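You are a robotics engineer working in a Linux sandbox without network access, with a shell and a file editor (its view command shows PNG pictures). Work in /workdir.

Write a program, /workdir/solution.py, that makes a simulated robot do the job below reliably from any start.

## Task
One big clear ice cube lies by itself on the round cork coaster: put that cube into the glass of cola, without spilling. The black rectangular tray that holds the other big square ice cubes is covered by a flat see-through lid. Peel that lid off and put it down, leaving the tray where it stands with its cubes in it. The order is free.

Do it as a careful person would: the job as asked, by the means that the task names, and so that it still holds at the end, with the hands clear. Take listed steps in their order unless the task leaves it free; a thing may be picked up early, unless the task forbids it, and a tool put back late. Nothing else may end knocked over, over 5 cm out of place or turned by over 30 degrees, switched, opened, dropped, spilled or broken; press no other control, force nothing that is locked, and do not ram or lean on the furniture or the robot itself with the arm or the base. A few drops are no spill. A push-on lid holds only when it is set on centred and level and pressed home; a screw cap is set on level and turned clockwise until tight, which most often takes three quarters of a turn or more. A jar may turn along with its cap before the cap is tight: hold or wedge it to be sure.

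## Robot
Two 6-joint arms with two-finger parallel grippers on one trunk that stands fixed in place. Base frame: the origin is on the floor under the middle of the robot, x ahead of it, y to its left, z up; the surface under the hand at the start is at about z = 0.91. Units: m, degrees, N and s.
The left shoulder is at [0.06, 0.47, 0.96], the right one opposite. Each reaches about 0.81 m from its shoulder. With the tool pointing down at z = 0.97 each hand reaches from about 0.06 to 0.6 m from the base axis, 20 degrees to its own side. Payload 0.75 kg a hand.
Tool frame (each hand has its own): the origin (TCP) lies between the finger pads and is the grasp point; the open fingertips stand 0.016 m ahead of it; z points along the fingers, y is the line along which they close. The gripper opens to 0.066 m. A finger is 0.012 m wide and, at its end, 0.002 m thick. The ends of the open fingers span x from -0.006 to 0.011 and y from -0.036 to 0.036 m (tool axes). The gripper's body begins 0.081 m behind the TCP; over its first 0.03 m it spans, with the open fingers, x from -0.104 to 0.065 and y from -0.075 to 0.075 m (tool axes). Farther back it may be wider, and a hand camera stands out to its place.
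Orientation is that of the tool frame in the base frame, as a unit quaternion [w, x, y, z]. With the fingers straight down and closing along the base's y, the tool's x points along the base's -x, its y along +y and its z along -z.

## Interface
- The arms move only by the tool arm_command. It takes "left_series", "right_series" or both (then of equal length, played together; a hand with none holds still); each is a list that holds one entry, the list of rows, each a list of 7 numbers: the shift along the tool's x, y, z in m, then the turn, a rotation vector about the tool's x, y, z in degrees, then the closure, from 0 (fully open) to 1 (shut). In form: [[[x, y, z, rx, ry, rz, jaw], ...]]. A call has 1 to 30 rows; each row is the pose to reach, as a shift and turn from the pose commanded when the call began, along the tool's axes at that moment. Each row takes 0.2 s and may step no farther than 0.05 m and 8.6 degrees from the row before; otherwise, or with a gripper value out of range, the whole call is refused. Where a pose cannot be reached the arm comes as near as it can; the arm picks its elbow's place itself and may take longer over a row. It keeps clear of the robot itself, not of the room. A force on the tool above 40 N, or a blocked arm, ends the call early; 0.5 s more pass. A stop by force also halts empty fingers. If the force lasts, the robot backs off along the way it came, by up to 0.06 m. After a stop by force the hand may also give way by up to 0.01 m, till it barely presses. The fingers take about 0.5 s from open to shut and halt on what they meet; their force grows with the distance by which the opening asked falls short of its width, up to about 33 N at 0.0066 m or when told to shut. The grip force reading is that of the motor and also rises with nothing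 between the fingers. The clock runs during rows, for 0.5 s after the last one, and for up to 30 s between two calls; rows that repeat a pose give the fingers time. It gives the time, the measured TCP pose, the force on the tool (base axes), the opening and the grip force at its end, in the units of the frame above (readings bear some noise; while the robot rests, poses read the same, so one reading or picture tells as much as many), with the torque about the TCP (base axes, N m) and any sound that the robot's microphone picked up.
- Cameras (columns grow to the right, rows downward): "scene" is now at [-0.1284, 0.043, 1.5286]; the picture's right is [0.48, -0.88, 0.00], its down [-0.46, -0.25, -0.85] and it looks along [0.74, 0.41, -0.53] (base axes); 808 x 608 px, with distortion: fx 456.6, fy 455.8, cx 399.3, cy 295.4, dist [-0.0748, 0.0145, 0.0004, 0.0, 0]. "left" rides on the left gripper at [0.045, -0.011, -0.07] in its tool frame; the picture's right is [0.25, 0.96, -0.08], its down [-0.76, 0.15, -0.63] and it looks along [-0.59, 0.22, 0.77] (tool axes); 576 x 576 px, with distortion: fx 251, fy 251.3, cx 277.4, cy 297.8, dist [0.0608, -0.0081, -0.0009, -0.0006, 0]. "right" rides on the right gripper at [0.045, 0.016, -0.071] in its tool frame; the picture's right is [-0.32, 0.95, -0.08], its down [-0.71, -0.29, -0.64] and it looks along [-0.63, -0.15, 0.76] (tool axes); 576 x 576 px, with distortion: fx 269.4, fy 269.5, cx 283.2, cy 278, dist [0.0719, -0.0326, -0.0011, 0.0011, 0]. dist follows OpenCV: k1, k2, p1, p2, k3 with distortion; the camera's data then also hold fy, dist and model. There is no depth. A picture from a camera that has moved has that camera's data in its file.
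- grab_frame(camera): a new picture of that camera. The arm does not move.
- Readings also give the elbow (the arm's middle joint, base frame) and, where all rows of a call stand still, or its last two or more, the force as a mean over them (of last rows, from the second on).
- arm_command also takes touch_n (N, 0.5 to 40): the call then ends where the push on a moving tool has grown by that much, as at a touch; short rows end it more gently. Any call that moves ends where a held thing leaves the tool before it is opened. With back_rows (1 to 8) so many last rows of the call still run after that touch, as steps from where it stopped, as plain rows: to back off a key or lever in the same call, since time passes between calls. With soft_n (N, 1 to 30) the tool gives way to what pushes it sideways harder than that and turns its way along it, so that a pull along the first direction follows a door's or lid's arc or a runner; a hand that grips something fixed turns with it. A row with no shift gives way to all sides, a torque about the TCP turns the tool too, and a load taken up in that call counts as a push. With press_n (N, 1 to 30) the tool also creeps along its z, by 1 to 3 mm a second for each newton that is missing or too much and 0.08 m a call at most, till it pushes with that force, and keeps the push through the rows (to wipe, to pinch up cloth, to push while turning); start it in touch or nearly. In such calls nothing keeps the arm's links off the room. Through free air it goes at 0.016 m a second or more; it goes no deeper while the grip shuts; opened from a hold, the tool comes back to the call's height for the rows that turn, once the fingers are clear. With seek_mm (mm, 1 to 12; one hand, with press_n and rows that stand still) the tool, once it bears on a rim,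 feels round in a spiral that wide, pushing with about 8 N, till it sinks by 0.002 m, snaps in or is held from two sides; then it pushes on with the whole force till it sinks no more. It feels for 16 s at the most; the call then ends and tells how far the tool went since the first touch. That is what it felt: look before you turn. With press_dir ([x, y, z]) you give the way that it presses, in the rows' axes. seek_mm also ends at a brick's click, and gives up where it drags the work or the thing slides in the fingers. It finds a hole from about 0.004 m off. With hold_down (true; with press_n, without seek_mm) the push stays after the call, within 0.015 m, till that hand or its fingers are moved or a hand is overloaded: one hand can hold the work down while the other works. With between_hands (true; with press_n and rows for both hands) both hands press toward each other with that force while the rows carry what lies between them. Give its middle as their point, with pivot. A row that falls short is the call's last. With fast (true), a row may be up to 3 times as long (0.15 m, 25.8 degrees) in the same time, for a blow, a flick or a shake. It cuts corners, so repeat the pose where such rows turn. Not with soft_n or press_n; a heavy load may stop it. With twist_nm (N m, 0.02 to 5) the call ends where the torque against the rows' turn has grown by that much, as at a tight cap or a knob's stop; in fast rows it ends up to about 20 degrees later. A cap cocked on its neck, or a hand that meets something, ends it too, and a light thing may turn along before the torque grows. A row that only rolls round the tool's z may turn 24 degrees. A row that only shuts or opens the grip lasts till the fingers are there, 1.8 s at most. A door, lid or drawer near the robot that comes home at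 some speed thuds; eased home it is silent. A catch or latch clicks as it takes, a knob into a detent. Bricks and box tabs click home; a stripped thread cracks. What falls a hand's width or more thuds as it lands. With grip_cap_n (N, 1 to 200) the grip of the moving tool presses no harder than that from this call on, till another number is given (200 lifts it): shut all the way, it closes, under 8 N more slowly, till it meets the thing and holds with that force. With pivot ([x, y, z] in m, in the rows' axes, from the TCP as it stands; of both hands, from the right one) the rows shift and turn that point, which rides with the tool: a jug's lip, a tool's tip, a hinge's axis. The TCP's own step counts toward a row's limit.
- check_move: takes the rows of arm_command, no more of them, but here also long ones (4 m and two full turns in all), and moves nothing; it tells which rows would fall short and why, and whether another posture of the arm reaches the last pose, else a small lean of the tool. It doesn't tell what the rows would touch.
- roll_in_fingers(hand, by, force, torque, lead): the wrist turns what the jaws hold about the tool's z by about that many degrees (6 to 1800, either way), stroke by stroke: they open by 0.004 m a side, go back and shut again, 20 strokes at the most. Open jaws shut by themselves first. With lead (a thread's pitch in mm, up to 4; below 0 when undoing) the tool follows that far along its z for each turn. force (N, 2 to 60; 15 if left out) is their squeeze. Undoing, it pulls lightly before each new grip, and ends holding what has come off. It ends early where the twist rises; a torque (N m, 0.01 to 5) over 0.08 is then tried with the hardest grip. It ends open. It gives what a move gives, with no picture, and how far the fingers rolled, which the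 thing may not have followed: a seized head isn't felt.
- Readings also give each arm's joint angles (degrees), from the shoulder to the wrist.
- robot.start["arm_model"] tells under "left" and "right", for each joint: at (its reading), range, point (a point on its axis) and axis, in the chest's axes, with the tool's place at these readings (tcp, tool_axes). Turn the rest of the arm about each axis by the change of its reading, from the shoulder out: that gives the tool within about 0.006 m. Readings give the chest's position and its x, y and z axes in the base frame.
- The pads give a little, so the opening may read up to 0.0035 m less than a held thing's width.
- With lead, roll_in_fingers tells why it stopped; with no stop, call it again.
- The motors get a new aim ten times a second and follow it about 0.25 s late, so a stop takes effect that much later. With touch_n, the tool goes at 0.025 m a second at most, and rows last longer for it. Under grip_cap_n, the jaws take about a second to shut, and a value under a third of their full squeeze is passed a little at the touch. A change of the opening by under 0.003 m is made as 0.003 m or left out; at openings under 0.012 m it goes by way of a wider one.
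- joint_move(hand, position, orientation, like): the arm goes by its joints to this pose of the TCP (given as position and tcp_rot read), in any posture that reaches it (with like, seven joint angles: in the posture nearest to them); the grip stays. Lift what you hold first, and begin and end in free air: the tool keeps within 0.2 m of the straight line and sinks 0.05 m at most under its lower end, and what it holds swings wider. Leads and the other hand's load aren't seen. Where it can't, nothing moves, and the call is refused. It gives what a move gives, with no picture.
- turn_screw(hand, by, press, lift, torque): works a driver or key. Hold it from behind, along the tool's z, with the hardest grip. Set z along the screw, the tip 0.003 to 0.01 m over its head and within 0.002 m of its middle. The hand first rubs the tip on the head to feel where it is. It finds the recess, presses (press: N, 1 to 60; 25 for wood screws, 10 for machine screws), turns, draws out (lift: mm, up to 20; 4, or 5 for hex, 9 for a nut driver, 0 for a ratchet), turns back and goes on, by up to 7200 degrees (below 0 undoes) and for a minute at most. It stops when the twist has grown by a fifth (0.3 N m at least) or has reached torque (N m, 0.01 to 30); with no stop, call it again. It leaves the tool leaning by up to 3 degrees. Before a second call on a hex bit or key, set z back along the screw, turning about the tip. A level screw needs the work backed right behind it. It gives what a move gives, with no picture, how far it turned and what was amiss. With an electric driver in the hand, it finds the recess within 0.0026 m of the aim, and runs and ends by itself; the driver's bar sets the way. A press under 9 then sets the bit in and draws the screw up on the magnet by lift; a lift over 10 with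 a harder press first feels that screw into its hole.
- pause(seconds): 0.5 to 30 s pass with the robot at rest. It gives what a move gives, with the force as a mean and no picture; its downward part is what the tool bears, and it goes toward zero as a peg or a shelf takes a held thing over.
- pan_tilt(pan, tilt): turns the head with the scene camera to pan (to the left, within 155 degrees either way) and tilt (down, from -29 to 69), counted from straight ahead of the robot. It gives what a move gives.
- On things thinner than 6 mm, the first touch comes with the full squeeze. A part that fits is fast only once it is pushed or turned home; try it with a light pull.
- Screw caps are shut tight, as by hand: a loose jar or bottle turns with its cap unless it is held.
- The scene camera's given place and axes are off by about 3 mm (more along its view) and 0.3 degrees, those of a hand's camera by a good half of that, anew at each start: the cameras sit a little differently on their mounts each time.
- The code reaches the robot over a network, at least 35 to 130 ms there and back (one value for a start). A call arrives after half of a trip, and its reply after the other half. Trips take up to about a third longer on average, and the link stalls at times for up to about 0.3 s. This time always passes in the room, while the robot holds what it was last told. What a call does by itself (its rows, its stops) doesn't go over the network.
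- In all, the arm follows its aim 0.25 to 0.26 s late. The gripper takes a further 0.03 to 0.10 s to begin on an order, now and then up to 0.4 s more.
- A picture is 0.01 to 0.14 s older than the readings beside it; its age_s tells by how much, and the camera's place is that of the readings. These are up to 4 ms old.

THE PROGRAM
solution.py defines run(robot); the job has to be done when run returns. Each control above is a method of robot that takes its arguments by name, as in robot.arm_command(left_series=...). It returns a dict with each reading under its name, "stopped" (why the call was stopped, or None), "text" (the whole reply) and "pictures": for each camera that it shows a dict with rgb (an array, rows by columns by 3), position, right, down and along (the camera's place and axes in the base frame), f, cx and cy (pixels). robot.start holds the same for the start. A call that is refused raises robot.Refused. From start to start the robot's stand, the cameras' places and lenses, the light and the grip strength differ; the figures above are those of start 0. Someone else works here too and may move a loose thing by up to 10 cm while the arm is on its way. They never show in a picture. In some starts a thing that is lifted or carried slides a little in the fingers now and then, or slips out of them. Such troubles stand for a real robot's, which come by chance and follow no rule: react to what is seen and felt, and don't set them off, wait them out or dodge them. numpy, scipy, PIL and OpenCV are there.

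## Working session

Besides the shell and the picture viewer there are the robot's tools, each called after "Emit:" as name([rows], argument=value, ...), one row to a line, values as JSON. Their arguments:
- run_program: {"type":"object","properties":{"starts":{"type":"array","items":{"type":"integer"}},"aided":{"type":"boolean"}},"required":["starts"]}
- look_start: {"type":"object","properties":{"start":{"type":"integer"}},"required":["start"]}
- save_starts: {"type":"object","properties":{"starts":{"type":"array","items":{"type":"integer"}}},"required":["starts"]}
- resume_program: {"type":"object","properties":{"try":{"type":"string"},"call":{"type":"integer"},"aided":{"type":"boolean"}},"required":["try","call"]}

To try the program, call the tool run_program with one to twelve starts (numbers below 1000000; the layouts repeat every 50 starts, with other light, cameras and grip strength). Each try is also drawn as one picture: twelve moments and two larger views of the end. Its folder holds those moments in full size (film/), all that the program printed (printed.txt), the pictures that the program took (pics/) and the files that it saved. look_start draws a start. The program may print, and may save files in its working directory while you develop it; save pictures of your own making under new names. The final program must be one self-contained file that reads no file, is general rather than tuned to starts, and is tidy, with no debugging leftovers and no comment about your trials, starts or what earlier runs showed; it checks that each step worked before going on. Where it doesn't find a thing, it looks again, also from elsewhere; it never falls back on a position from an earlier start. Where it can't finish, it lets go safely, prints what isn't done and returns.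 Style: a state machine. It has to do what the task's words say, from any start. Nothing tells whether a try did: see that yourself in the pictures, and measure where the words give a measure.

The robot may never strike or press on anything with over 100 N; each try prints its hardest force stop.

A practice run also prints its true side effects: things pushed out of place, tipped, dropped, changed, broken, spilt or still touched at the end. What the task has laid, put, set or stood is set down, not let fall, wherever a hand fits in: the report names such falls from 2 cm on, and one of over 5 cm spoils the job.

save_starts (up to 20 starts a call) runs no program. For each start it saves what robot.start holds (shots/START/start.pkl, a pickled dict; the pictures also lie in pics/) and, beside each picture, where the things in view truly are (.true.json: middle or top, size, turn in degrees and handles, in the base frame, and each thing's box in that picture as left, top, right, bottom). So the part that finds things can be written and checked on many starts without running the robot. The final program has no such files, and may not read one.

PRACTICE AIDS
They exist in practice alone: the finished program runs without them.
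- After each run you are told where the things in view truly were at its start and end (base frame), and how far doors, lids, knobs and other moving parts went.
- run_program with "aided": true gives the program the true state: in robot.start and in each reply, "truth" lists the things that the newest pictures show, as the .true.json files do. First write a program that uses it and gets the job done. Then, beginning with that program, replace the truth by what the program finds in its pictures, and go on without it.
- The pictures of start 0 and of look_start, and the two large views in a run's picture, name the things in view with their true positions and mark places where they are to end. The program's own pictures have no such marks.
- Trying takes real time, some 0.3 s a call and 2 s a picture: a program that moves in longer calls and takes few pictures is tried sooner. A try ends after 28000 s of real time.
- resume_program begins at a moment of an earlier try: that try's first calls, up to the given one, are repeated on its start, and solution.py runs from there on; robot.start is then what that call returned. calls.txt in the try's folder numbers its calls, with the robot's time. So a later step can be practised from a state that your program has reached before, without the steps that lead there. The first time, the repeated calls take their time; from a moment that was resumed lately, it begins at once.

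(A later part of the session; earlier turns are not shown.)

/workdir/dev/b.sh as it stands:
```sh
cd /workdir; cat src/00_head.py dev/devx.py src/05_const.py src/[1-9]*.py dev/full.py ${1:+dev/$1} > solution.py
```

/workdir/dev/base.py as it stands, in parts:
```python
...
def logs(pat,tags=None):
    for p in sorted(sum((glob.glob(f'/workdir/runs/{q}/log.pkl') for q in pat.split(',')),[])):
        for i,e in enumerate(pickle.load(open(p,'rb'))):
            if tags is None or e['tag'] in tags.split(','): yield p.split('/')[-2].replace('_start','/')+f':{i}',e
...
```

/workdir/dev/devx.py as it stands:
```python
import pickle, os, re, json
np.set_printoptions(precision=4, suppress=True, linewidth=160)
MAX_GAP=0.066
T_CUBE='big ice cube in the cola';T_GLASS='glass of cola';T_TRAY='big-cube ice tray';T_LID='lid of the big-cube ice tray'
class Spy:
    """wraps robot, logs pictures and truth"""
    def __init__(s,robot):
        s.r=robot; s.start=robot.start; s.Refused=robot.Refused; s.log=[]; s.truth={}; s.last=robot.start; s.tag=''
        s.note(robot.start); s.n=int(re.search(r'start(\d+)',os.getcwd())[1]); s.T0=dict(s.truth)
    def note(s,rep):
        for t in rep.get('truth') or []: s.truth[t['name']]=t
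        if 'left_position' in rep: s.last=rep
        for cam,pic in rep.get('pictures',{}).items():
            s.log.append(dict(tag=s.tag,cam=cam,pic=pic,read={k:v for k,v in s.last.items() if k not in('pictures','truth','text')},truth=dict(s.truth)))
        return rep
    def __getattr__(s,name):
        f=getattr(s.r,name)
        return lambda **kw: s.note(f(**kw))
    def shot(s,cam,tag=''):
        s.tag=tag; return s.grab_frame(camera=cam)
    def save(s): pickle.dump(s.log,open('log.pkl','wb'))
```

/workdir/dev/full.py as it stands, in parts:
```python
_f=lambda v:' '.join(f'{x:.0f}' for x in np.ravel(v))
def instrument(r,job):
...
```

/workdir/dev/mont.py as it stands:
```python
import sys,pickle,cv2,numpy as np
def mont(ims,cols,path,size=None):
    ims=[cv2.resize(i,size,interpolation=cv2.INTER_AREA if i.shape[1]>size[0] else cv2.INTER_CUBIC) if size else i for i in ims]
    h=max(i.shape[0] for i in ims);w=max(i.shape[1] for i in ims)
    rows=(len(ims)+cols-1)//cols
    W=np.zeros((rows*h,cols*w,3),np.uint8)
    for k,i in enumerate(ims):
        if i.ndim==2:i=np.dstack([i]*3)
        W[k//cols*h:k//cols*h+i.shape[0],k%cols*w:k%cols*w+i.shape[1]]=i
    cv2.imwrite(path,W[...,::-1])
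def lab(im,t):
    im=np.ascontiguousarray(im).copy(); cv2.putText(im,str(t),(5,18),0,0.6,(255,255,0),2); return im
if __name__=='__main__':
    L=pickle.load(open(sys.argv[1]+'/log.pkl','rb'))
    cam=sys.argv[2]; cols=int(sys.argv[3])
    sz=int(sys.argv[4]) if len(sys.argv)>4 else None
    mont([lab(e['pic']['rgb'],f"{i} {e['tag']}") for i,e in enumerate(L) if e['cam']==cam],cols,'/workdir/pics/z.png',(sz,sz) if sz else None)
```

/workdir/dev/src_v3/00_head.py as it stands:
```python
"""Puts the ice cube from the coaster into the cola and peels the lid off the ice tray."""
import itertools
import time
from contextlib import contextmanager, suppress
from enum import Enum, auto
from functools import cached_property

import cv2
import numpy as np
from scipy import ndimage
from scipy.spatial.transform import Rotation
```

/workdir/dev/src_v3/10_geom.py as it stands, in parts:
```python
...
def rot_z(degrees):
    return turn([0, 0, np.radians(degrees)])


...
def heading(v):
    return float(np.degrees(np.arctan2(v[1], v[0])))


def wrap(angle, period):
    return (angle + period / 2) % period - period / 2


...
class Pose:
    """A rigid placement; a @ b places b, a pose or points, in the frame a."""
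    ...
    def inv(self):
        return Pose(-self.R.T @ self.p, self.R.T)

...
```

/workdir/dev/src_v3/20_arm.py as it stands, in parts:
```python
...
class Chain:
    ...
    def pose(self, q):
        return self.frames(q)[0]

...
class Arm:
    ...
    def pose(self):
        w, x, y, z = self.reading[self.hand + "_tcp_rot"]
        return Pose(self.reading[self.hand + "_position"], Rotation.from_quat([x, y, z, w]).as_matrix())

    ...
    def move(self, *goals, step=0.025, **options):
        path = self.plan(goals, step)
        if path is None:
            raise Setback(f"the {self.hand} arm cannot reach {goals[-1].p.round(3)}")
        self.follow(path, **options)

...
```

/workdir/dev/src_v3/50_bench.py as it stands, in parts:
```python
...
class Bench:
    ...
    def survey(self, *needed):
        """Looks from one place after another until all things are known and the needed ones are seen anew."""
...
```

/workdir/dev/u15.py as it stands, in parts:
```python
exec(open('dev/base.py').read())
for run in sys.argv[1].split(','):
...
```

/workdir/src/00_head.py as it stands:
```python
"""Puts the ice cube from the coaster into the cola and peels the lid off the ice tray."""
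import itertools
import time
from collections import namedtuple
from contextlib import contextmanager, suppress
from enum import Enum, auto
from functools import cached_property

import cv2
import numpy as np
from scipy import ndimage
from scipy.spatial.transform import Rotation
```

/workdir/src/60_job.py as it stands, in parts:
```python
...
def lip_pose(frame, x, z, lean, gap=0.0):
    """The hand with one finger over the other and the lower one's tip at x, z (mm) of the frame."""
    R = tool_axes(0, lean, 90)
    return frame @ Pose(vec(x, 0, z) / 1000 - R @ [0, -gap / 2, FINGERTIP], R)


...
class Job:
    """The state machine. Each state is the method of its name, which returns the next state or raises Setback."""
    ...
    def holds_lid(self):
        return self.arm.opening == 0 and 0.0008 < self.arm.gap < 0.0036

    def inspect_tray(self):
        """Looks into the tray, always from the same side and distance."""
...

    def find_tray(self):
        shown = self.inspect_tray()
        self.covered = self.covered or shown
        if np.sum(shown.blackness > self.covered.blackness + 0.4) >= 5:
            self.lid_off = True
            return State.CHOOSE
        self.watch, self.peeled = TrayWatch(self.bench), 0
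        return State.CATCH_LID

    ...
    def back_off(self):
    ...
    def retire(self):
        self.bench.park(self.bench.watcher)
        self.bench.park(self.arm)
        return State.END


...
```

View /workdir/pics/z.png

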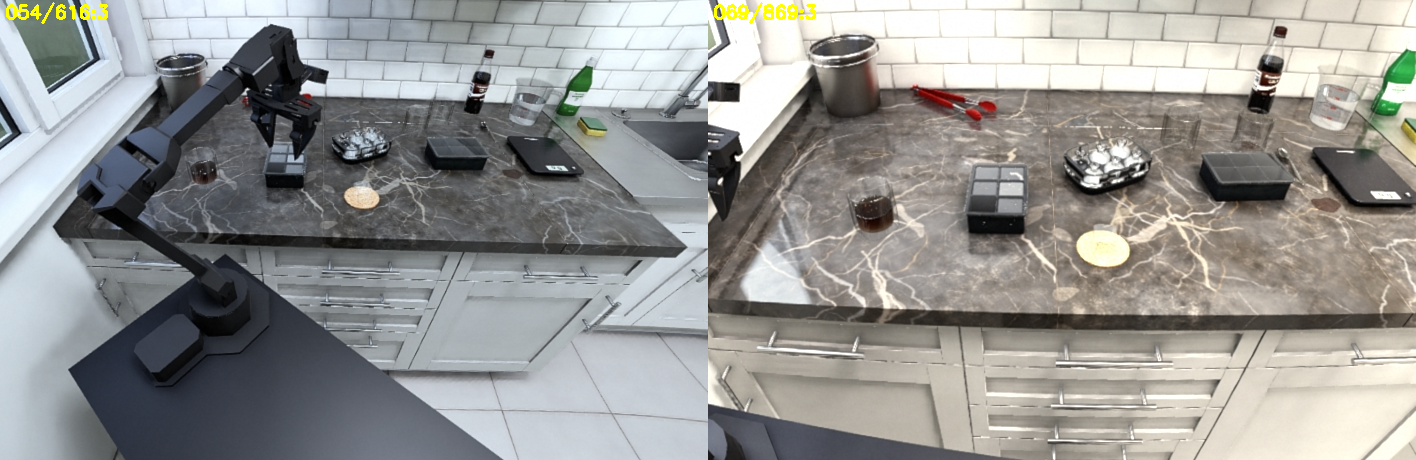

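```bash
cd /workdir && grep -E "free_lid|lay_lid|check_tray" runs/074_start1732/say.txt | grep -v pitch | cut -c1-150 | tail -16; python3 - <<'E'
exec(open('dev/base.py').read())
ims=[]
for s in (1451,1504,1562,1625,1679):
    L=[(n,e) for n,e in logs(f'074_start{s}','find_tray') if e['cam']=='left']
    for n,e in (L[:2] if s==1451 else L[1:2]):
        im=(255*(np.asarray(e['pic']['rgb'])/255)**.7).astype(np.uint8); im=cv2.resize(im,(480,480)); cv2.putText(im,n,(5,20),0,.6,(255,255,0),1); ims.append(im)
cv2.imwrite(Z,np.vstack([np.hstack(ims[:3]),np.hstack(ims[3:])])[...,::-1])
E
```

```text
 131 free_lid     g2.3 el93 F-10 tip 49 7 165 | tray -5 0 -25 y-1 t0 [-50 0] | lid 83 -3 106 y-13 t60 [32 179]
 134 free_lid     g1.7 el91 F-5 tip 50 127 185 | tray -5 0 -25 y-1 t0 [-50 0] | lid 81 116 130 y-10 t59 [58 202]
 135 free_lid     g11.6 el91 F-0 tip 49 126 182 | tray -5 0 -25 y-1 t0 [-50 0] | lid 69 119 120 y-10 t72 [40 199]
 137 free_lid     g11.6 el96 F3 tip 21 132 190 | tray -5 0 -25 y-1 t0 [-50 0] | lid 43 124 128 y-10 t70 [49 207]
 138 free_lid     g1.7 el96 F1 tip 22 132 194 | tray -5 0 -25 y-1 t0 [-50 0] | lid 58 122 140 y-10 t56 [70 209]
 138 lay_lid      place 0 380 -51 y-5
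 144 lay_lid      g1.7 el70 F-1 tip 9 1 169 | tray -5 0 -25 y-1 t0 [-50 0] | lid 27 4 112 y5 t69 [33 191]
 150 lay_lid      g1.7 el96 F4 tip -68 0 25 | tray -5 0 -25 y-1 t0 [-50 0] | lid -9 0 22 y-0 t3 [-2 46]
 152 lay_lid      g1.7 el96 F6 tip -73 -0 17 | tray -5 0 -25 y-1 t0 [-50 0] | lid -12 0 18 y-0 t1 [-2 38]
 154 lay_lid      g23.8 el93 F-2 tip -72 1 16 | tray -5 0 -25 y-1 t0 [-50 0] | lid -2 1 16 y-0 t2 [-2 35]
 158 lay_lid      g23.8 el78 F-3 tip -100 -1 49 | tray -5 0 -25 y-1 t0 [-50 0] | lid -5 2 -0 y-0 t0 [-2 3]
 159 lay_lid      g0.0 el78 F-2 tip -89 -1 55 | tray -5 0 -25 y-1 t0 [-50 0] | lid -5 2 -0 y-0 t0 [-2 3]
 165 check_tray   g65.8 el117 F4 tip -139 9 102 | tray -5 0 -25 y-1 t0 [-50 0] | lid -1 385 -48 y1 t0 [-50 -45]
 166 check_tray   g65.8 el117 F1 tip -140 8 102 | tray -5 0 -25 y-1 t0 [-50 0] | lid -1 385 -48 y1 t0 [-50 -45]
 166 check_tray   sight ice tray 0.47 err 2 -9 -1 #38
 166 check_tray   inspect [1.7 2.1 1.8 1.7 1.7 1.5] 5
```

View /workdir/pics/z.png

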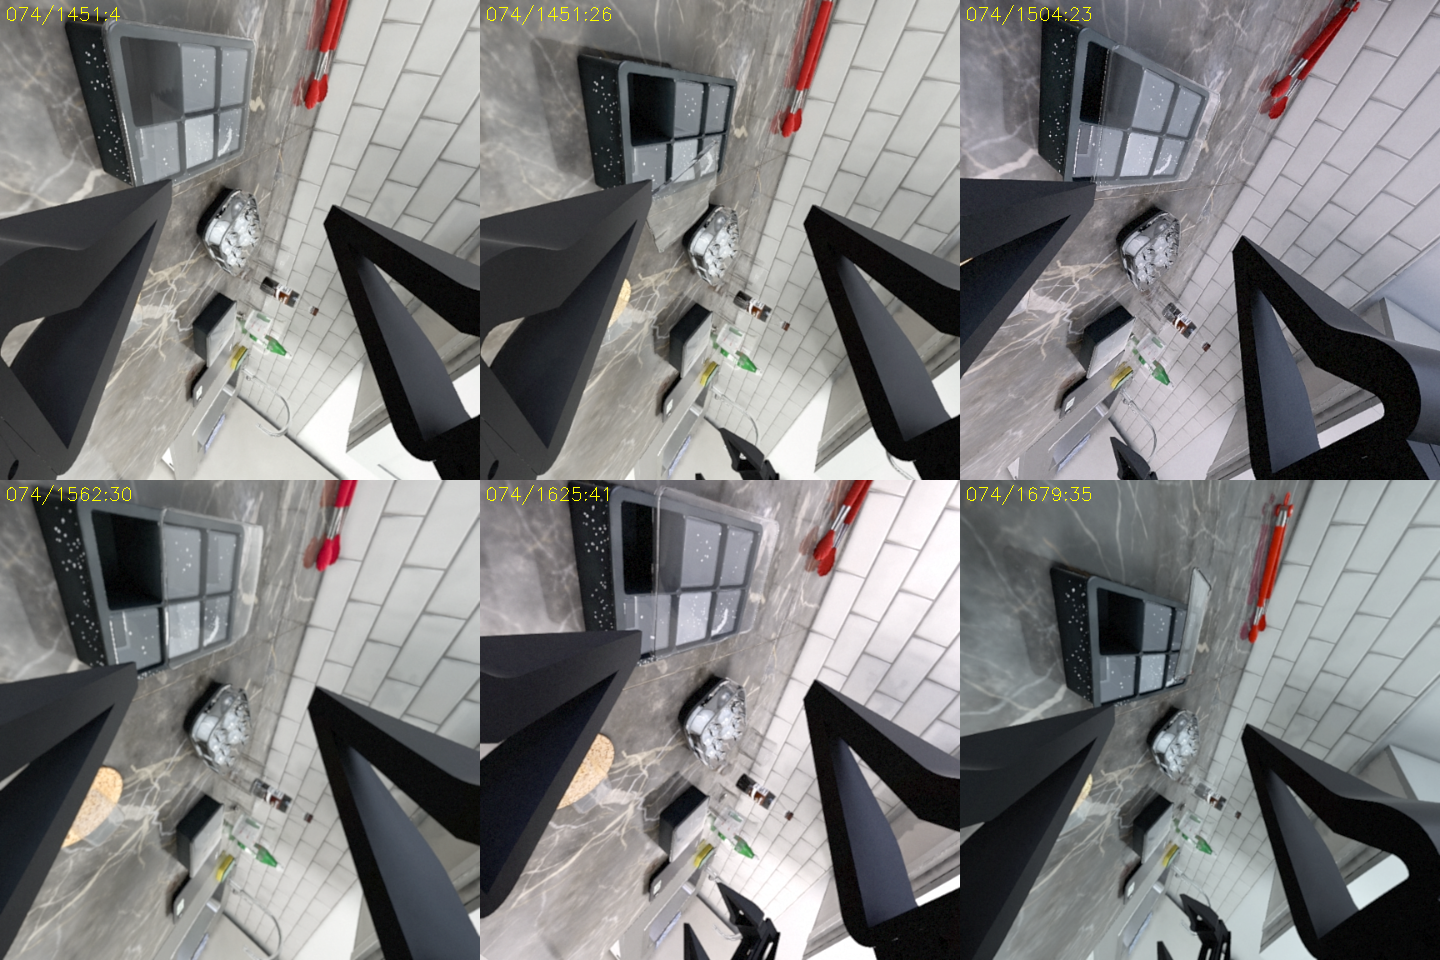

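```bash
cd /workdir && for s in 1451 1504 1562 1625 1679; do echo $s; grep -E "sight|inspect" runs/074_start$s/say.txt | cut -c1-100 | head -9; grep -n -m3 "joint_move" <(tail -n +5 runs/074_start$s/calls.txt) | head -2; done; cat dev/x6h.py
```

```text
1451
  17 find_tray    sight ice tray 0.63 err 6 -0 7 #4
  17 find_tray    inspect [0.6 1.2 0.8 1.  0.5 0.6] 5
  26 catch_lid    sight ice tray 0.68 err 5 0 7 #5
  28 catch_lid    sight ice tray 0.60 err 5 1 7 #6
 132 find_tray    sight ice tray 0.49 err 13 -0 4 #26
 136 find_tray    sight ice tray 0.52 err 8 -1 5 #27
 136 find_tray    inspect [1.6 2.2 1.4 1.7 1.3 1.7] 5
39:43 80.2 s joint_move
40:44 81.0 s joint_move
1504
  19 find_tray    sight ice tray 0.70 err 3 2 -2 #6
  19 find_tray    inspect [0.6 1.3 0.6 0.8 0.4 0.5] 5
  28 catch_lid    sight ice tray 0.60 err 4 0 -1 #7
  31 catch_lid    sight ice tray 0.63 err 4 -2 1 #8
 100 find_tray    sight ice tray 0.54 err 3 2 -1 #23
 100 find_tray    inspect [0.6 2.3 0.6 0.8 0.6 0.7] 5
 106 catch_lid    sight ice tray 0.51 err 3 1 -1 #24
 109 catch_lid    sight ice tray 0.55 err 74 -3 -6 #25
 132 find_tray    sight ice tray 0.52 err 3 2 -1 #27
49:53 80.8 s joint_move
50:54 81.7 s joint_move
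1562
  17 find_tray    sight ice tray 0.72 err -3 -0 -1 #4
  17 find_tray    inspect [0.7 1.2 0.8 0.8 0.6 0.5] 5
  25 catch_lid    sight ice tray 0.67 err -2 1 -1 #5
  27 catch_lid    sight ice tray 0.63 err -2 3 -1 #6
 131 find_tray    sight ice tray 0.57 err -2 -1 -2 #30
 131 find_tray    inspect [1.6 2.2 0.6 0.6 0.6 0.6] 5
 136 catch_lid    sight ice tray 0.54 err -2 2 -2 #31
 139 catch_lid    sight ice tray 0.54 err 0 4 -5 #32
 164 catch_lid    sight ice tray 0.56 err -2 0 -2 #35
63:67 110.7 s joint_move
64:68 111.5 s joint_move
1625
  16 find_tray    sight ice tray 0.63 err 2 -6 7 #4
  16 find_tray    inspect [0.6 1.2 0.8 1.  0.5 0.6] 5
  25 catch_lid    sight ice tray 0.68 err 0 -5 6 #5
  28 catch_lid    sight ice tray 0.61 err 1 -4 4 #6
 201 find_tray    sight ice tray 0.53 err 12 -7 0 #41
 201 find_tray    inspect [0.9 2.3 0.8 0.9 0.8 0.7] 5
 207 catch_lid    sight ice tray 0.51 err 0 -4 7 #42
 210 catch_lid    sight ice tray 0.54 err -2 1 8 #43
 235 catch_lid    sight ice tray 0.50 err 1 -3 7 #46
85:89 179.7 s joint_move
86:90 180.6 s joint_move
1679
  16 find_tray    sight ice tray 0.62 err 1 1 3 #4
  16 find_tray    inspect [0.9 1.2 0.8 0.8 0.7 0.6] 5
  25 catch_lid    sight ice tray 0.58 err 0 -1 3 #5
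  28 catch_lid    sight ice tray 0.53 err -1 -3 3 #6
 149 find_tray    sight ice tray 0.49 err 3 0 1 #35
 149 find_tray    inspect [1.6 2.  1.5 1.6 1.4 1. ] 5
73:77 124.2 s joint_move
74:78 125.0 s joint_move
def setup(robot):
    r=Spy(robot); job=Job(r); a=job.arm; a.opening=0; b=job.bench; b.tray.pose=TRAY; job.top=TOP
    w=job.watch=TrayWatch.__new__(TrayWatch); w.arm,w.tray,w.resting,w.flat=b.watcher,b.tray,REST,REST
    a.take_hold(); r.tag='peel_lid'
    def go(x,z,lean,twist=0,roll=0):
        c=Pose([.085,.055*np.sign(twist),0]); F=TOP@c@Pose(R=rot_z(twist))@c.inv()
        a.move(lip_pose(F,x,z,lean)@Pose(R=rot_z(roll)),step=.002); p=w.pitch(); T=r.truth
        loc=lambda n: f"{_f(TRAY.inv()@T[n]['centre']*1000)} y{wrap(T[n]['yaw'],180):.0f} t{T[n]['tilt']} [{_f((np.array(T[n]['foot_top_z'])-TRAY.p[2])*1000)}]" if n in T else ''
        print((x,z,lean,twist,roll),f'el{np.degrees(a.q[2]):.0f} p{p:.1f}',loc(T_TRAY),'|',loc(T_LID))
    return r,job,go
```

```bash
cd /workdir && cat > dev/x14.py <<'E'
def run(robot):
    r=Spy(robot); job=Job(r); say,after=instrument(r,job); a=job.arm; b=job.bench
    job.cube_done=True; a.opening=0
    try:
        job.back_off(); b.survey(b.tray)
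        T0=Pose(np.array(r.truth[T_TRAY]['centre'])+[0,0,.0255],rot_z(wrap(r.truth[T_TRAY]['yaw'],180)))
        def loc(n):
            T=r.truth
            return f"{_f(T0.inv()@T[n]['centre']*1000)} y{wrap(T[n]['yaw']-heading(T0.R[:,0]),180):.0f} t{T[n]['tilt']} [{_f((np.array(T[n]['foot_top_z'])-T0.p[2])*1000)}]" if n in T else ''
        for k in range(3):
            r.tag='find_tray'; s=job.inspect_tray(); print('inspect',s.blackness.round(1),loc(T_TRAY),'|',loc(T_LID))
            if s.blackness[1]<1.6: break
            a.move(lip_pose(job.top,10,30,45),opening=0)
            for p in [(10,-2,45),(-5,-2,45),(-20,-2,45),(-20,25,45)]:
                a.move(lip_pose(job.top,*p),step=.003)
                print(p,_f(job.top.inv()@(a.pose@[0,0,.016])*1000),'F',_f(a.reading['left_ft_force']),loc(T_TRAY),'|',loc(T_LID))
    finally: r.save()
E
sh dev/b.sh x14.py && python3 -c "import solution"
```

```text
(no output)
```

Emit:
resume_program(try="074_start1504", call=54, aided=true)

```text
start 1504: the program ran to its end; ended at 154 s after 29 calls; force stops 0; side effects: none; picture: runs/075_start1504/film.png
truly, at the start (base frame, m): big ice cube in the cola middle [0.392, 0.182, 0.927], turned -90.0 degrees; glass of cola middle [0.458, 0.618, 0.947], turned -82.0 degrees; big-cube ice tray middle [0.508, 0.388, 0.926], turned 3.0 degrees; lid of the big-cube ice tray middle [0.508, 0.388, 0.951], turned 3.0 degrees; coaster middle [0.392, 0.182, 0.904], turned -90.0 degrees; kitchen scale tare button middle [0.591, -0.494, 0.92], slid to -0.0 (shut 0.0, open 0.002); kitchen scale middle [0.674, -0.435, 0.91], turned -87.0 degrees
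truly, at the end (base frame, m): big ice cube in the cola middle [0.392, 0.182, 0.927], turned -90.0 degrees; glass of cola middle [0.458, 0.618, 0.947], turned -82.0 degrees; big-cube ice tray middle [0.503, 0.388, 0.926], turned 3.0 degrees; lid of the big-cube ice tray middle [0.523, 0.388, 0.953], turned 4.0 degrees; big ice cube middle [0.454, 0.36, 0.926], turned 3.0 degrees; floor of the far left cell of the big-cube ice tra middle [0.45, 0.411, 0.902], slid to -0.0 (shut 0.0, open 0.03); coaster middle [0.392, 0.182, 0.904], turned -90.0 degrees; lid of the spare ice tray middle [0.621, -0.127, 0.951], turned -83.0 degrees; spare ice tray middle [0.621, -0.127, 0.926], turned -83.0 degrees; domed top of the ice ball mould middle [0.639, 0.167, 0.941], turned -60.0 degrees; ice ball mould middle [0.639, 0.167, 0.913], turned -60.0 degrees; sliver of ice middle [0.684, 0.187, 0.939], turned -64.0 degrees; top drawer unit drawer middle [0.484, 0.177, 0.77], slid to 0.0 (shut 0.0, open 0.475); twisted glass middle [0.776, -0.055, 0.947], turned -52.0 degrees; left unit drawer middle [0.461, 0.709, 0.77], slid to 0.0 (shut 0.0, open 0.475); second drawer unit drawer middle [0.484, 0.177, 0.626], slid to 0.0 (shut 0.0, open 0.475)
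truly, parts that move: kitchen scale tare button slides from 0 (shut) to 2 (open) mm: -0 at the start, -0 to -0 on the way, -0 at the end; top drawer unit drawer slides from 0 (shut) to 475 (open) mm: 0 at the start, 0 to 0 on the way, 0 at the end; left unit drawer slides from 0 (shut) to 475 (open) mm: 0 at the start, 0 to 0 on the way, 0 at the end; right unit drawer slides from 0 (shut) to 475 (open) mm: 0 at the start, 0 to 0 on the way, 0 at the end; second drawer unit drawer slides from 0 (shut) to 475 (open) mm: 0 at the start, 0 to 0 on the way, 0 at the end; floor of the far left cell of the big-cube ice tra slides from 0 (shut) to 30 (open) mm: -0 at the start, -0 to -0 on the way, -0 at the end
inspect [0.6 2.4 0.6 0.8 0.6 0.7] 0 0 -25 y0 t0 [-50 0] | 26 -0 1 y1 t3 [-6 7]
(10, -2, 45) 11 1 3 F -0 -1 12 0 0 -25 y0 t0 [-50 0] | 26 -0 1 y1 t3 [-6 7]
(-5, -2, 45) -4 -1 5 F 11 -3 0 0 0 -25 y0 t0 [-50 0] | 26 -0 3 y1 t5 [-7 12]
(-20, -2, 45) -19 -0 3 F 15 -2 -0 0 0 -25 y0 t0 [-50 0] | 26 -0 2 y1 t3 [-6 9]
(-20, 25, 45) -21 -0 25 F 1 1 -10 0 0 -25 y0 t0 [-50 0] | 26 -0 2 y1 t3 [-5 10]
inspect [0.6 2.4 0.6 0.8 0.6 0.7] 0 0 -25 y0 t0 [-50 0] | 26 -0 2 y1 t3 [-5 10]
(10, -2, 45) 11 0 3 F 0 -2 11 0 0 -25 y0 t0 [-50 0] | 26 -0 1 y1 t1 [-5 7]
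(-5, -2, 45) -3 -0 3 F 17 -2 0 0 0 -25 y0 t0 [-50 0] | 23 -0 1 y2 t1 [-5 7]
(-20, -2, 45) -19 -0 2 F 16 -3 2 0 0 -25 y0 t0 [-50 0] | 22 -1 1 y1 t0 [-4 5]
(-20, 25, 45) -20 -0 24 F 0 1 -10 0 0 -25 y0 t0 [-50 0] | 22 -1 1 y1 t0 [-4 5]
inspect [0.6 2.4 0.6 0.7 0.5 0.7] 0 0 -25 y0 t0 [-50 0] | 22 -1 1 y1 t0 [-4 5]
(10, -2, 45) 11 1 3 F 1 -2 11 0 0 -25 y0 t0 [-50 0] | 22 -1 1 y1 t0 [-4 6]
(-5, -2, 45) -3 -0 3 F 17 -3 -0 0 0 -25 y0 t0 [-50 0] | 21 -1 1 y1 t1 [-5 7]
(-20, -2, 45) -20 0 2 F 8 -1 -4 0 0 -25 y0 t0 [-50 0] | 20 -1 1 y1 t0 [-4 5]
(-20, 25, 45) -21 0 24 F 0 1 -10 0 0 -25 y0 t0 [-50 0] | 20 -1 1 y1 t0 [-4 5]
```

Emit:
resume_program(try="074_start1562", call=68, aided=true)

```text
start 1562: the program ran to its end; ended at 182 s after 29 calls; force stops 0; side effects: none; picture: runs/076_start1562/film.png
truly, at the start (base frame, m): big ice cube in the cola middle [0.495, 0.106, 0.942], turned -69.0 degrees; glass of cola middle [0.541, 0.52, 0.961], turned -71.0 degrees; big-cube ice tray middle [0.592, 0.327, 0.941], turned 5.0 degrees; lid of the big-cube ice tray middle [0.592, 0.327, 0.965], turned 5.0 degrees; coaster middle [0.495, 0.106, 0.918], turned -69.0 degrees
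truly, at the end (base frame, m): big ice cube in the cola middle [0.495, 0.106, 0.942], turned -69.0 degrees; glass of cola middle [0.541, 0.52, 0.961], turned -71.0 degrees; big-cube ice tray middle [0.582, 0.329, 0.941], turned 6.0 degrees; big ice cube middle [0.534, 0.298, 0.941], turned 6.0 degrees; floor of the far left cell of the big-cube ice tra middle [0.528, 0.349, 0.917], slid to -0.0 (shut 0.0, open 0.03); lid of the big-cube ice tray middle [0.635, 0.335, 0.965], turned 6.0 degrees; coaster middle [0.495, 0.106, 0.918], turned -69.0 degrees; domed top of the ice ball mould middle [0.733, 0.112, 0.956], turned -57.0 degrees; ice ball mould middle [0.733, 0.112, 0.928], turned -57.0 degrees; sliver of ice middle [0.778, 0.135, 0.953], turned -61.0 degrees; lid of the spare ice tray middle [0.73, -0.182, 0.966], turned -81.0 degrees; top drawer unit drawer middle [0.579, 0.115, 0.785], slid to 0.0 (shut 0.0, open 0.475); spare ice tray middle [0.73, -0.182, 0.941], turned -81.0 degrees; left unit drawer middle [0.529, 0.645, 0.785], slid to 0.0 (shut 0.0, open 0.475); twisted glass middle [0.864, -0.067, 0.961], turned -69.0 degrees; second drawer unit drawer middle [0.579, 0.115, 0.641], slid to 0.0 (shut 0.0, open 0.475)
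truly, parts that move: left unit drawer slides from 0 (shut) to 475 (open) mm: 0 at the start, 0 to 0 on the way, 0 at the end; top drawer unit drawer slides from 0 (shut) to 475 (open) mm: 0 at the start, 0 to 0 on the way, 0 at the end; second drawer unit drawer slides from 0 (shut) to 475 (open) mm: 0 at the start, 0 to 0 on the way, 0 at the end; floor of the far left cell of the big-cube ice tra slides from 0 (shut) to 30 (open) mm: -0 at the start, -0 to -0 on the way, -0 at the end
inspect [1.7 2.2 0.6 0.7 0.6 0.6] 0 0 -25 y0 t0 [-51 -0] | 57 1 -4 y0 t1 [-13 6]
(10, -2, 45) 11 -0 6 F -1 -0 11 0 0 -25 y0 t0 [-51 -0] | 57 1 -2 y0 t1 [-11 6]
(-5, -2, 45) -3 -1 8 F 15 -6 2 0 0 -25 y0 t0 [-51 -0] | 56 1 -2 y0 t1 [-9 6]
(-20, -2, 45) -18 0 9 F 14 -5 5 0 0 -25 y0 t0 [-51 -0] | 56 1 -2 y0 t1 [-9 6]
(-20, 25, 45) -21 -1 26 F 1 1 -8 0 0 -25 y0 t0 [-51 -0] | 56 1 -2 y0 t0 [-10 6]
inspect [1.6 2.1 0.6 0.6 0.6 0.5] 0 0 -25 y0 t0 [-51 -0] | 56 1 -2 y0 t0 [-10 6]
(10, -2, 45) 12 -1 4 F 6 -3 11 0 0 -25 y0 t0 [-51 -0] | 56 0 -2 y0 t1 [-10 6]
(-5, -2, 45) -4 0 6 F 15 -4 2 0 0 -25 y0 t0 [-51 -0] | 55 0 -1 y0 t1 [-8 6]
(-20, -2, 45) -18 -1 7 F 15 -5 4 0 0 -25 y0 t0 [-51 -0] | 54 0 -1 y0 t1 [-8 6]
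(-20, 25, 45) -20 -1 25 F 0 -1 -9 0 0 -25 y0 t0 [-51 -0] | 54 0 -2 y0 t0 [-9 6]
inspect [1.5 2.2 0.6 0.6 0.6 0.5] 0 0 -25 y0 t0 [-51 -0] | 54 0 -2 y0 t0 [-9 6]
(10, -2, 45) 11 1 5 F 2 -1 12 0 0 -25 y0 t0 [-51 -0] | 54 0 -2 y0 t1 [-9 6]
(-5, -2, 45) -3 -1 6 F 15 -6 3 0 0 -25 y0 t0 [-51 -0] | 54 0 -1 y0 t1 [-8 6]
(-20, -2, 45) -18 0 7 F 11 -4 2 0 0 -25 y0 t0 [-51 -0] | 53 0 -1 y0 t1 [-8 6]
(-20, 25, 45) -21 -1 26 F 0 -2 -9 0 0 -25 y0 t0 [-51 -0] | 53 0 -1 y0 t0 [-8 6]
```

Emit:
resume_program(try="074_start1625", call=90, aided=true)

```text
start 1625: the program ran to its end; ended at 256 s after 29 calls; force stops 0; side effects: none; picture: runs/077_start1625/film.png
truly, at the start (base frame, m): big ice cube in the cola middle [0.381, 0.125, 0.933], turned -76.0 degrees; glass of cola middle [0.419, 0.517, 0.953], turned -105.0 degrees; big-cube ice tray middle [0.489, 0.319, 0.932], turned 2.0 degrees; lid of the big-cube ice tray middle [0.489, 0.319, 0.957], turned 2.0 degrees; coaster middle [0.381, 0.125, 0.91], turned -76.0 degrees; kitchen scale tare button middle [0.568, -0.564, 0.926], slid to -0.0 (shut 0.0, open 0.002); kitchen scale middle [0.652, -0.506, 0.916], turned -88.0 degrees; right unit drawer middle [0.486, -0.424, 0.776], slid to 0.0 (shut 0.0, open 0.475)
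truly, at the end (base frame, m): big ice cube in the cola middle [0.381, 0.125, 0.933], turned -76.0 degrees; glass of cola middle [0.419, 0.517, 0.953], turned -105.0 degrees; big-cube ice tray middle [0.482, 0.326, 0.932], turned 4.0 degrees; lid of the big-cube ice tray middle [0.508, 0.331, 0.958], turned 4.0 degrees; big ice cube middle [0.432, 0.297, 0.932], turned 4.0 degrees; floor of the far left cell of the big-cube ice tra middle [0.429, 0.348, 0.908], slid to -0.0 (shut 0.0, open 0.03); coaster middle [0.381, 0.125, 0.91], turned -76.0 degrees; domed top of the ice ball mould middle [0.618, 0.096, 0.947], turned -60.0 degrees; lid of the spare ice tray middle [0.599, -0.197, 0.957], turned -84.0 degrees; ice ball mould middle [0.618, 0.096, 0.919], turned -60.0 degrees; sliver of ice middle [0.664, 0.117, 0.945], turned -64.0 degrees; spare ice tray middle [0.599, -0.197, 0.932], turned -84.0 degrees; top drawer unit drawer middle [0.464, 0.107, 0.776], slid to 0.0 (shut 0.0, open 0.475); left unit drawer middle [0.443, 0.639, 0.776], slid to 0.0 (shut 0.0, open 0.475); second drawer unit drawer middle [0.464, 0.107, 0.632], slid to 0.0 (shut 0.0, open 0.475); twisted glass middle [0.759, -0.253, 0.953], turned -19.0 degrees
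truly, parts that move: kitchen scale tare button slides from 0 (shut) to 2 (open) mm: -0 at the start, -0 to -0 on the way, -0 at the end; right unit drawer slides from 0 (shut) to 475 (open) mm: 0 at the start, 0 to 0 on the way, 0 at the end; left unit drawer slides from 0 (shut) to 475 (open) mm: 0 at the start, 0 to 0 on the way, 0 at the end; top drawer unit drawer slides from 0 (shut) to 475 (open) mm: 0 at the start, 0 to 0 on the way, 0 at the end; second drawer unit drawer slides from 0 (shut) to 475 (open) mm: 0 at the start, 0 to 0 on the way, 0 at the end; floor of the far left cell of the big-cube ice tra slides from 0 (shut) to 30 (open) mm: -0 at the start, -0 to -0 on the way, -0 at the end
inspect [0.9 2.4 0.8 0.9 0.8 0.7] 0 0 -25 y0 t0 [-50 0] | 32 4 0 y0 t0 [-5 5]
(10, -2, 45) 11 -1 3 F 1 -1 8 0 0 -25 y0 t0 [-50 0] | 32 4 0 y0 t0 [-5 5]
(-5, -2, 45) -3 0 3 F 14 -7 0 0 0 -25 y0 t0 [-50 0] | 31 4 0 y0 t0 [-5 5]
(-20, -2, 45) -18 -0 4 F 13 -6 -2 0 0 -25 y0 t0 [-50 0] | 30 4 0 y0 t0 [-5 5]
(-20, 25, 45) -20 -1 24 F 1 -0 -9 0 0 -25 y0 t0 [-50 0] | 30 4 0 y0 t0 [-5 5]
inspect [0.9 2.3 0.8 0.9 0.8 0.7] 0 0 -25 y0 t0 [-50 0] | 30 4 0 y0 t0 [-5 5]
(10, -2, 45) 12 -0 3 F 1 -1 9 0 0 -25 y0 t0 [-50 0] | 30 4 0 y0 t0 [-5 5]
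(-5, -2, 45) -3 -1 3 F 14 -5 -1 0 0 -25 y0 t0 [-50 0] | 29 4 0 y0 t0 [-5 5]
(-20, -2, 45) -19 -1 4 F 14 -5 0 0 0 -25 y0 t0 [-50 0] | 29 4 0 y0 t0 [-5 5]
(-20, 25, 45) -20 -0 24 F 2 -0 -9 0 0 -25 y0 t0 [-50 0] | 28 4 0 y0 t0 [-5 5]
inspect [0.9 2.4 0.8 0.9 0.8 0.8] 0 0 -25 y0 t0 [-50 0] | 28 4 0 y0 t0 [-5 5]
(10, -2, 45) 12 -0 3 F 0 -0 10 0 0 -25 y0 t0 [-50 0] | 28 4 0 y0 t0 [-5 5]
(-5, -2, 45) -3 -1 4 F 14 -5 -0 0 0 -25 y0 t0 [-50 0] | 28 4 0 y0 t0 [-5 5]
(-20, -2, 45) -19 -0 4 F 13 -4 1 0 0 -25 y0 t0 [-50 0] | 26 3 0 y0 t0 [-4 5]
(-20, 25, 45) -20 -1 26 F 2 -1 -9 0 0 -25 y0 t0 [-50 0] | 26 3 0 y0 t0 [-4 5]
```

```bash
cd /workdir && cat > dev/x14.py <<'E'
def run(robot):
    r=Spy(robot); job=Job(r); say,after=instrument(r,job); a=job.arm; b=job.bench
    job.cube_done=True; a.opening=0
    try:
        job.back_off(); b.survey(b.tray)
        T0=Pose(np.array(r.truth[T_TRAY]['centre'])+[0,0,.0255],rot_z(wrap(r.truth[T_TRAY]['yaw'],180)))
        def loc(n):
            T=r.truth
            return f"{_f(T0.inv()@T[n]['centre']*1000)} y{wrap(T[n]['yaw']-heading(T0.R[:,0]),180):.0f} t{T[n]['tilt']} [{_f((np.array(T[n]['foot_top_z'])-T0.p[2])*1000)}]" if n in T else ''
        r.tag='find_tray'; s=job.inspect_tray()
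        lane=job.top@Pose([0,.0235,0])
        def go(*p,step=.003):
            a.move(lip_pose(lane,*p),opening=p[3],step=step,rest=3)
            print(p,_f(job.top.inv()@(a.pose@[0,-a.gap/2,.016])*1000),f'g{a.gap*1000:.1f}',loc(T_TRAY),'|',loc(T_LID))
        go(-70,15,35,.04,step=.02)
        for p in [(-69,-5,35,.04),(-58,-7,48,.04),(-36,-5,58,.04),(-34,8,60,.04),(-20,12,65,.04),(-20,18,65,0),(-15,45,60,0)]: go(*p)
        job.retire()  if not job.holds_lid() else None
    finally: r.save()
E
sh dev/b.sh x14.py && python3 -c "import solution"
```

```text
(no output)
```

Emit:
resume_program(try="074_start1504", call=54, aided=true)

```text
start 1504: the program ran to its end; ended at 124 s after 18 calls; force stops 0; side effects: cube tray lid is still touched; picture: runs/078_start1504/film.png
truly, at the start (base frame, m): big ice cube in the cola middle [0.392, 0.182, 0.927], turned -90.0 degrees; glass of cola middle [0.458, 0.618, 0.947], turned -82.0 degrees; big-cube ice tray middle [0.508, 0.388, 0.926], turned 3.0 degrees; lid of the big-cube ice tray middle [0.508, 0.388, 0.951], turned 3.0 degrees; coaster middle [0.392, 0.182, 0.904], turned -90.0 degrees; kitchen scale tare button middle [0.591, -0.494, 0.92], slid to -0.0 (shut 0.0, open 0.002); kitchen scale middle [0.674, -0.435, 0.91], turned -87.0 degrees
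truly, at the end (base frame, m): big ice cube in the cola middle [0.392, 0.182, 0.927], turned -90.0 degrees; glass of cola middle [0.458, 0.618, 0.947], turned -82.0 degrees; big-cube ice tray middle [0.516, 0.386, 0.926], turned 1.0 degrees; lid of the big-cube ice tray middle [0.541, 0.386, 0.975], turned 1.0 degrees; big ice cube middle [0.517, 0.411, 0.926], turned 1.0 degrees; big ice cube middle [0.465, 0.36, 0.926], turned 1.0 degrees; floor of the far left cell of the big-cube ice tra middle [0.465, 0.411, 0.902], slid to -0.0 (shut 0.0, open 0.03); big ice cube middle [0.518, 0.36, 0.926], turned 1.0 degrees; lid of the spare ice tray middle [0.621, -0.127, 0.951], turned -83.0 degrees; coaster middle [0.392, 0.182, 0.904], turned -90.0 degrees; spare ice tray middle [0.621, -0.127, 0.926], turned -83.0 degrees; domed top of the ice ball mould middle [0.639, 0.167, 0.941], turned -60.0 degrees; ice ball mould middle [0.639, 0.167, 0.913], turned -60.0 degrees; sliver of ice middle [0.684, 0.187, 0.939], turned -64.0 degrees; top drawer unit drawer middle [0.484, 0.177, 0.77], slid to 0.0 (shut 0.0, open 0.475); left unit drawer middle [0.461, 0.709, 0.77], slid to 0.0 (shut 0.0, open 0.475)
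truly, parts that move: kitchen scale tare button slides from 0 (shut) to 2 (open) mm: -0 at the start, -0 to -0 on the way, -0 at the end; floor of the far left cell of the big-cube ice tra slides from 0 (shut) to 30 (open) mm: -0 at the start, -0 to -0 on the way, -0 at the end; top drawer unit drawer slides from 0 (shut) to 475 (open) mm: 0 at the start, 0 to 0 on the way, 0 at the end; left unit drawer slides from 0 (shut) to 475 (open) mm: 0 at the start, 0 to 0 on the way, 0 at the end; second drawer unit drawer slides from 0 (shut) to 475 (open) mm: 0 at the start, 0 to 0 on the way, 0 at the end
(-70, 15, 35, 0.04) -70 24 15 g39.7 0 0 -25 y0 t0 [-50 0] | 26 -0 1 y1 t3 [-6 7]
(-69, -5, 35, 0.04) -69 25 -4 g39.7 0 0 -25 y0 t0 [-50 0] | 26 -0 1 y1 t3 [-6 7]
(-58, -7, 48, 0.04) -58 24 -6 g39.7 0 0 -25 y0 t0 [-50 0] | 26 -0 2 y1 t4 [-7 10]
(-36, -5, 58, 0.04) -36 22 -0 g39.3 18 -3 -25 y-2 t0 [-50 0] | 44 -3 6 y-1 t11 [-10 21]
(-34, 8, 60, 0.04) -34 23 9 g39.7 19 -2 -25 y-2 t0 [-50 0] | 45 -3 5 y-2 t2 [-6 16]
(-20, 12, 65, 0.04) -21 23 12 g39.7 19 -2 -25 y-2 t0 [-50 0] | 47 -2 7 y-2 t3 [-7 21]
(-20, 18, 65, 0) -20 23 19 g2.1 19 -2 -25 y-2 t0 [-50 0] | 43 -3 11 y-3 t2 [-6 28]
(-15, 45, 60, 0) -16 24 39 g2.1 13 -3 -25 y-2 t0 [-50 0] | 38 -4 23 y-2 t1 [-6 52]
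```

Emit:
resume_program(try="074_start1562", call=68, aided=true)

```text
start 1562: the program ran to its end; ended at 166 s after 23 calls; force stops 0; side effects: none; picture: runs/079_start1562/film.png
truly, at the start (base frame, m): big ice cube in the cola middle [0.495, 0.106, 0.942], turned -69.0 degrees; glass of cola middle [0.541, 0.52, 0.961], turned -71.0 degrees; big-cube ice tray middle [0.592, 0.327, 0.941], turned 5.0 degrees; lid of the big-cube ice tray middle [0.592, 0.327, 0.965], turned 5.0 degrees; coaster middle [0.495, 0.106, 0.918], turned -69.0 degrees
truly, at the end (base frame, m): big ice cube in the cola middle [0.495, 0.106, 0.942], turned -69.0 degrees; glass of cola middle [0.541, 0.52, 0.961], turned -71.0 degrees; big-cube ice tray middle [0.582, 0.329, 0.941], turned 6.0 degrees; floor of the far left cell of the big-cube ice tra middle [0.528, 0.349, 0.917], slid to -0.0 (shut 0.0, open 0.03); big ice cube middle [0.534, 0.298, 0.941], turned 6.0 degrees; lid of the big-cube ice tray middle [0.639, 0.336, 0.963], turned 6.0 degrees
truly, parts that move: top drawer unit drawer slides from 0 (shut) to 475 (open) mm: 0 at the start, 0 to 0 on the way, 0 at the end; left unit drawer slides from 0 (shut) to 475 (open) mm: 0 at the start, 0 to 0 on the way, 0 at the end; floor of the far left cell of the big-cube ice tra slides from 0 (shut) to 30 (open) mm: -0 at the start, -0 to -0 on the way, -0 at the end; second drawer unit drawer slides from 0 (shut) to 475 (open) mm: 0 at the start, 0 to 0 on the way, 0 at the end
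(-70, 15, 35, 0.04) -70 23 15 g40.0 0 0 -25 y0 t0 [-51 -0] | 57 1 -4 y0 t1 [-13 6]
(-69, -5, 35, 0.04) -68 23 1 g39.4 0 0 -25 y0 t0 [-51 -0] | 57 1 -4 y0 t1 [-13 6]
(-58, -7, 48, 0.04) -57 24 -1 g40.0 0 0 -25 y0 t0 [-51 -0] | 57 1 -3 y0 t1 [-13 6]
(-36, -5, 58, 0.04) -36 21 -1 g39.7 0 0 -25 y0 t0 [-51 -0] | 57 1 -3 y0 t1 [-13 6]
(-34, 8, 60, 0.04) -35 22 9 g40.0 0 0 -25 y0 t0 [-51 -0] | 57 1 -3 y0 t1 [-13 6]
(-20, 12, 65, 0.04) -20 23 12 g40.0 0 0 -25 y0 t0 [-51 -0] | 57 1 -3 y0 t1 [-13 6]
(-20, 18, 65, 0) -20 23 18 g0.0 0 0 -25 y0 t0 [-51 -0] | 57 1 -3 y0 t1 [-13 6]
(-15, 45, 60, 0) -15 23 46 g0.0 0 0 -25 y0 t0 [-51 -0] | 57 1 -3 y0 t1 [-13 6]
```

Emit:
resume_program(try="074_start1625", call=90, aided=true)

```text
start 1625: the program ran to its end; ended at 225 s after 18 calls; force stops 0; side effects: cube tray lid is still touched; picture: runs/080_start1625/film.png
truly, at the start (base frame, m): big ice cube in the cola middle [0.381, 0.125, 0.933], turned -76.0 degrees; glass of cola middle [0.419, 0.517, 0.953], turned -105.0 degrees; big-cube ice tray middle [0.489, 0.319, 0.932], turned 2.0 degrees; lid of the big-cube ice tray middle [0.489, 0.319, 0.957], turned 2.0 degrees; coaster middle [0.381, 0.125, 0.91], turned -76.0 degrees; kitchen scale tare button middle [0.568, -0.564, 0.926], slid to -0.0 (shut 0.0, open 0.002); kitchen scale middle [0.652, -0.506, 0.916], turned -88.0 degrees; right unit drawer middle [0.486, -0.424, 0.776], slid to 0.0 (shut 0.0, open 0.475)
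truly, at the end (base frame, m): big ice cube in the cola middle [0.381, 0.125, 0.933], turned -76.0 degrees; glass of cola middle [0.419, 0.517, 0.953], turned -105.0 degrees; big-cube ice tray middle [0.481, 0.326, 0.932], turned 4.0 degrees; lid of the big-cube ice tray middle [0.524, 0.331, 0.973], turned 2.0 degrees; big ice cube middle [0.479, 0.351, 0.932], turned 5.0 degrees; big ice cube middle [0.483, 0.301, 0.932], turned 4.0 degrees; big ice cube middle [0.432, 0.297, 0.932], turned 4.0 degrees; floor of the far left cell of the big-cube ice tra middle [0.428, 0.348, 0.908], slid to -0.0 (shut 0.0, open 0.03); big ice cube middle [0.534, 0.304, 0.932], turned 5.0 degrees; coaster middle [0.381, 0.125, 0.91], turned -76.0 degrees; domed top of the ice ball mould middle [0.618, 0.096, 0.947], turned -60.0 degrees; lid of the spare ice tray middle [0.599, -0.197, 0.957], turned -84.0 degrees; ice ball mould middle [0.618, 0.096, 0.919], turned -60.0 degrees; spare ice tray middle [0.599, -0.197, 0.932], turned -84.0 degrees; sliver of ice middle [0.664, 0.117, 0.945], turned -64.0 degrees; top drawer unit drawer middle [0.464, 0.107, 0.776], slid to 0.0 (shut 0.0, open 0.475)
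truly, parts that move: kitchen scale tare button slides from 0 (shut) to 2 (open) mm: -0 at the start, -0 to -0 on the way, -0 at the end; right unit drawer slides from 0 (shut) to 475 (open) mm: 0 at the start, 0 to 0 on the way, 0 at the end; top drawer unit drawer slides from 0 (shut) to 475 (open) mm: 0 at the start, 0 to 0 on the way, 0 at the end; left unit drawer slides from 0 (shut) to 475 (open) mm: 0 at the start, 0 to 0 on the way, 0 at the end; floor of the far left cell of the big-cube ice tra slides from 0 (shut) to 30 (open) mm: -0 at the start, -0 to -0 on the way, -0 at the end; second drawer unit drawer slides from 0 (shut) to 475 (open) mm: 0 at the start, 0 to 0 on the way, 0 at the end
(-70, 15, 35, 0.04) -69 23 16 g39.8 0 0 -25 y0 t0 [-50 0] | 32 4 0 y0 t0 [-5 5]
(-69, -5, 35, 0.04) -68 24 -4 g39.8 0 0 -25 y0 t0 [-50 0] | 32 4 0 y0 t0 [-5 5]
(-58, -7, 48, 0.04) -57 23 -4 g39.6 1 -0 -25 y0 t0 [-50 0] | 32 4 0 y0 t0 [-5 5]
(-36, -5, 58, 0.04) -37 21 -2 g39.8 1 -0 -25 y0 t0 [-50 0] | 42 3 1 y-1 t0 [-6 9]
(-34, 8, 60, 0.04) -35 22 7 g39.8 2 -0 -25 y0 t0 [-50 0] | 44 3 5 y-1 t2 [-8 17]
(-20, 12, 65, 0.04) -20 25 11 g39.8 2 -0 -25 y0 t0 [-50 0] | 45 3 7 y-1 t5 [-10 24]
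(-20, 18, 65, 0) -20 24 17 g1.6 2 -0 -25 y0 t0 [-50 0] | 41 1 10 y-1 t6 [-10 31]
(-15, 45, 60, 0) -15 23 41 g1.6 -1 0 -25 y0 t0 [-50 0] | 42 2 15 y-2 t25 [-28 58]
```

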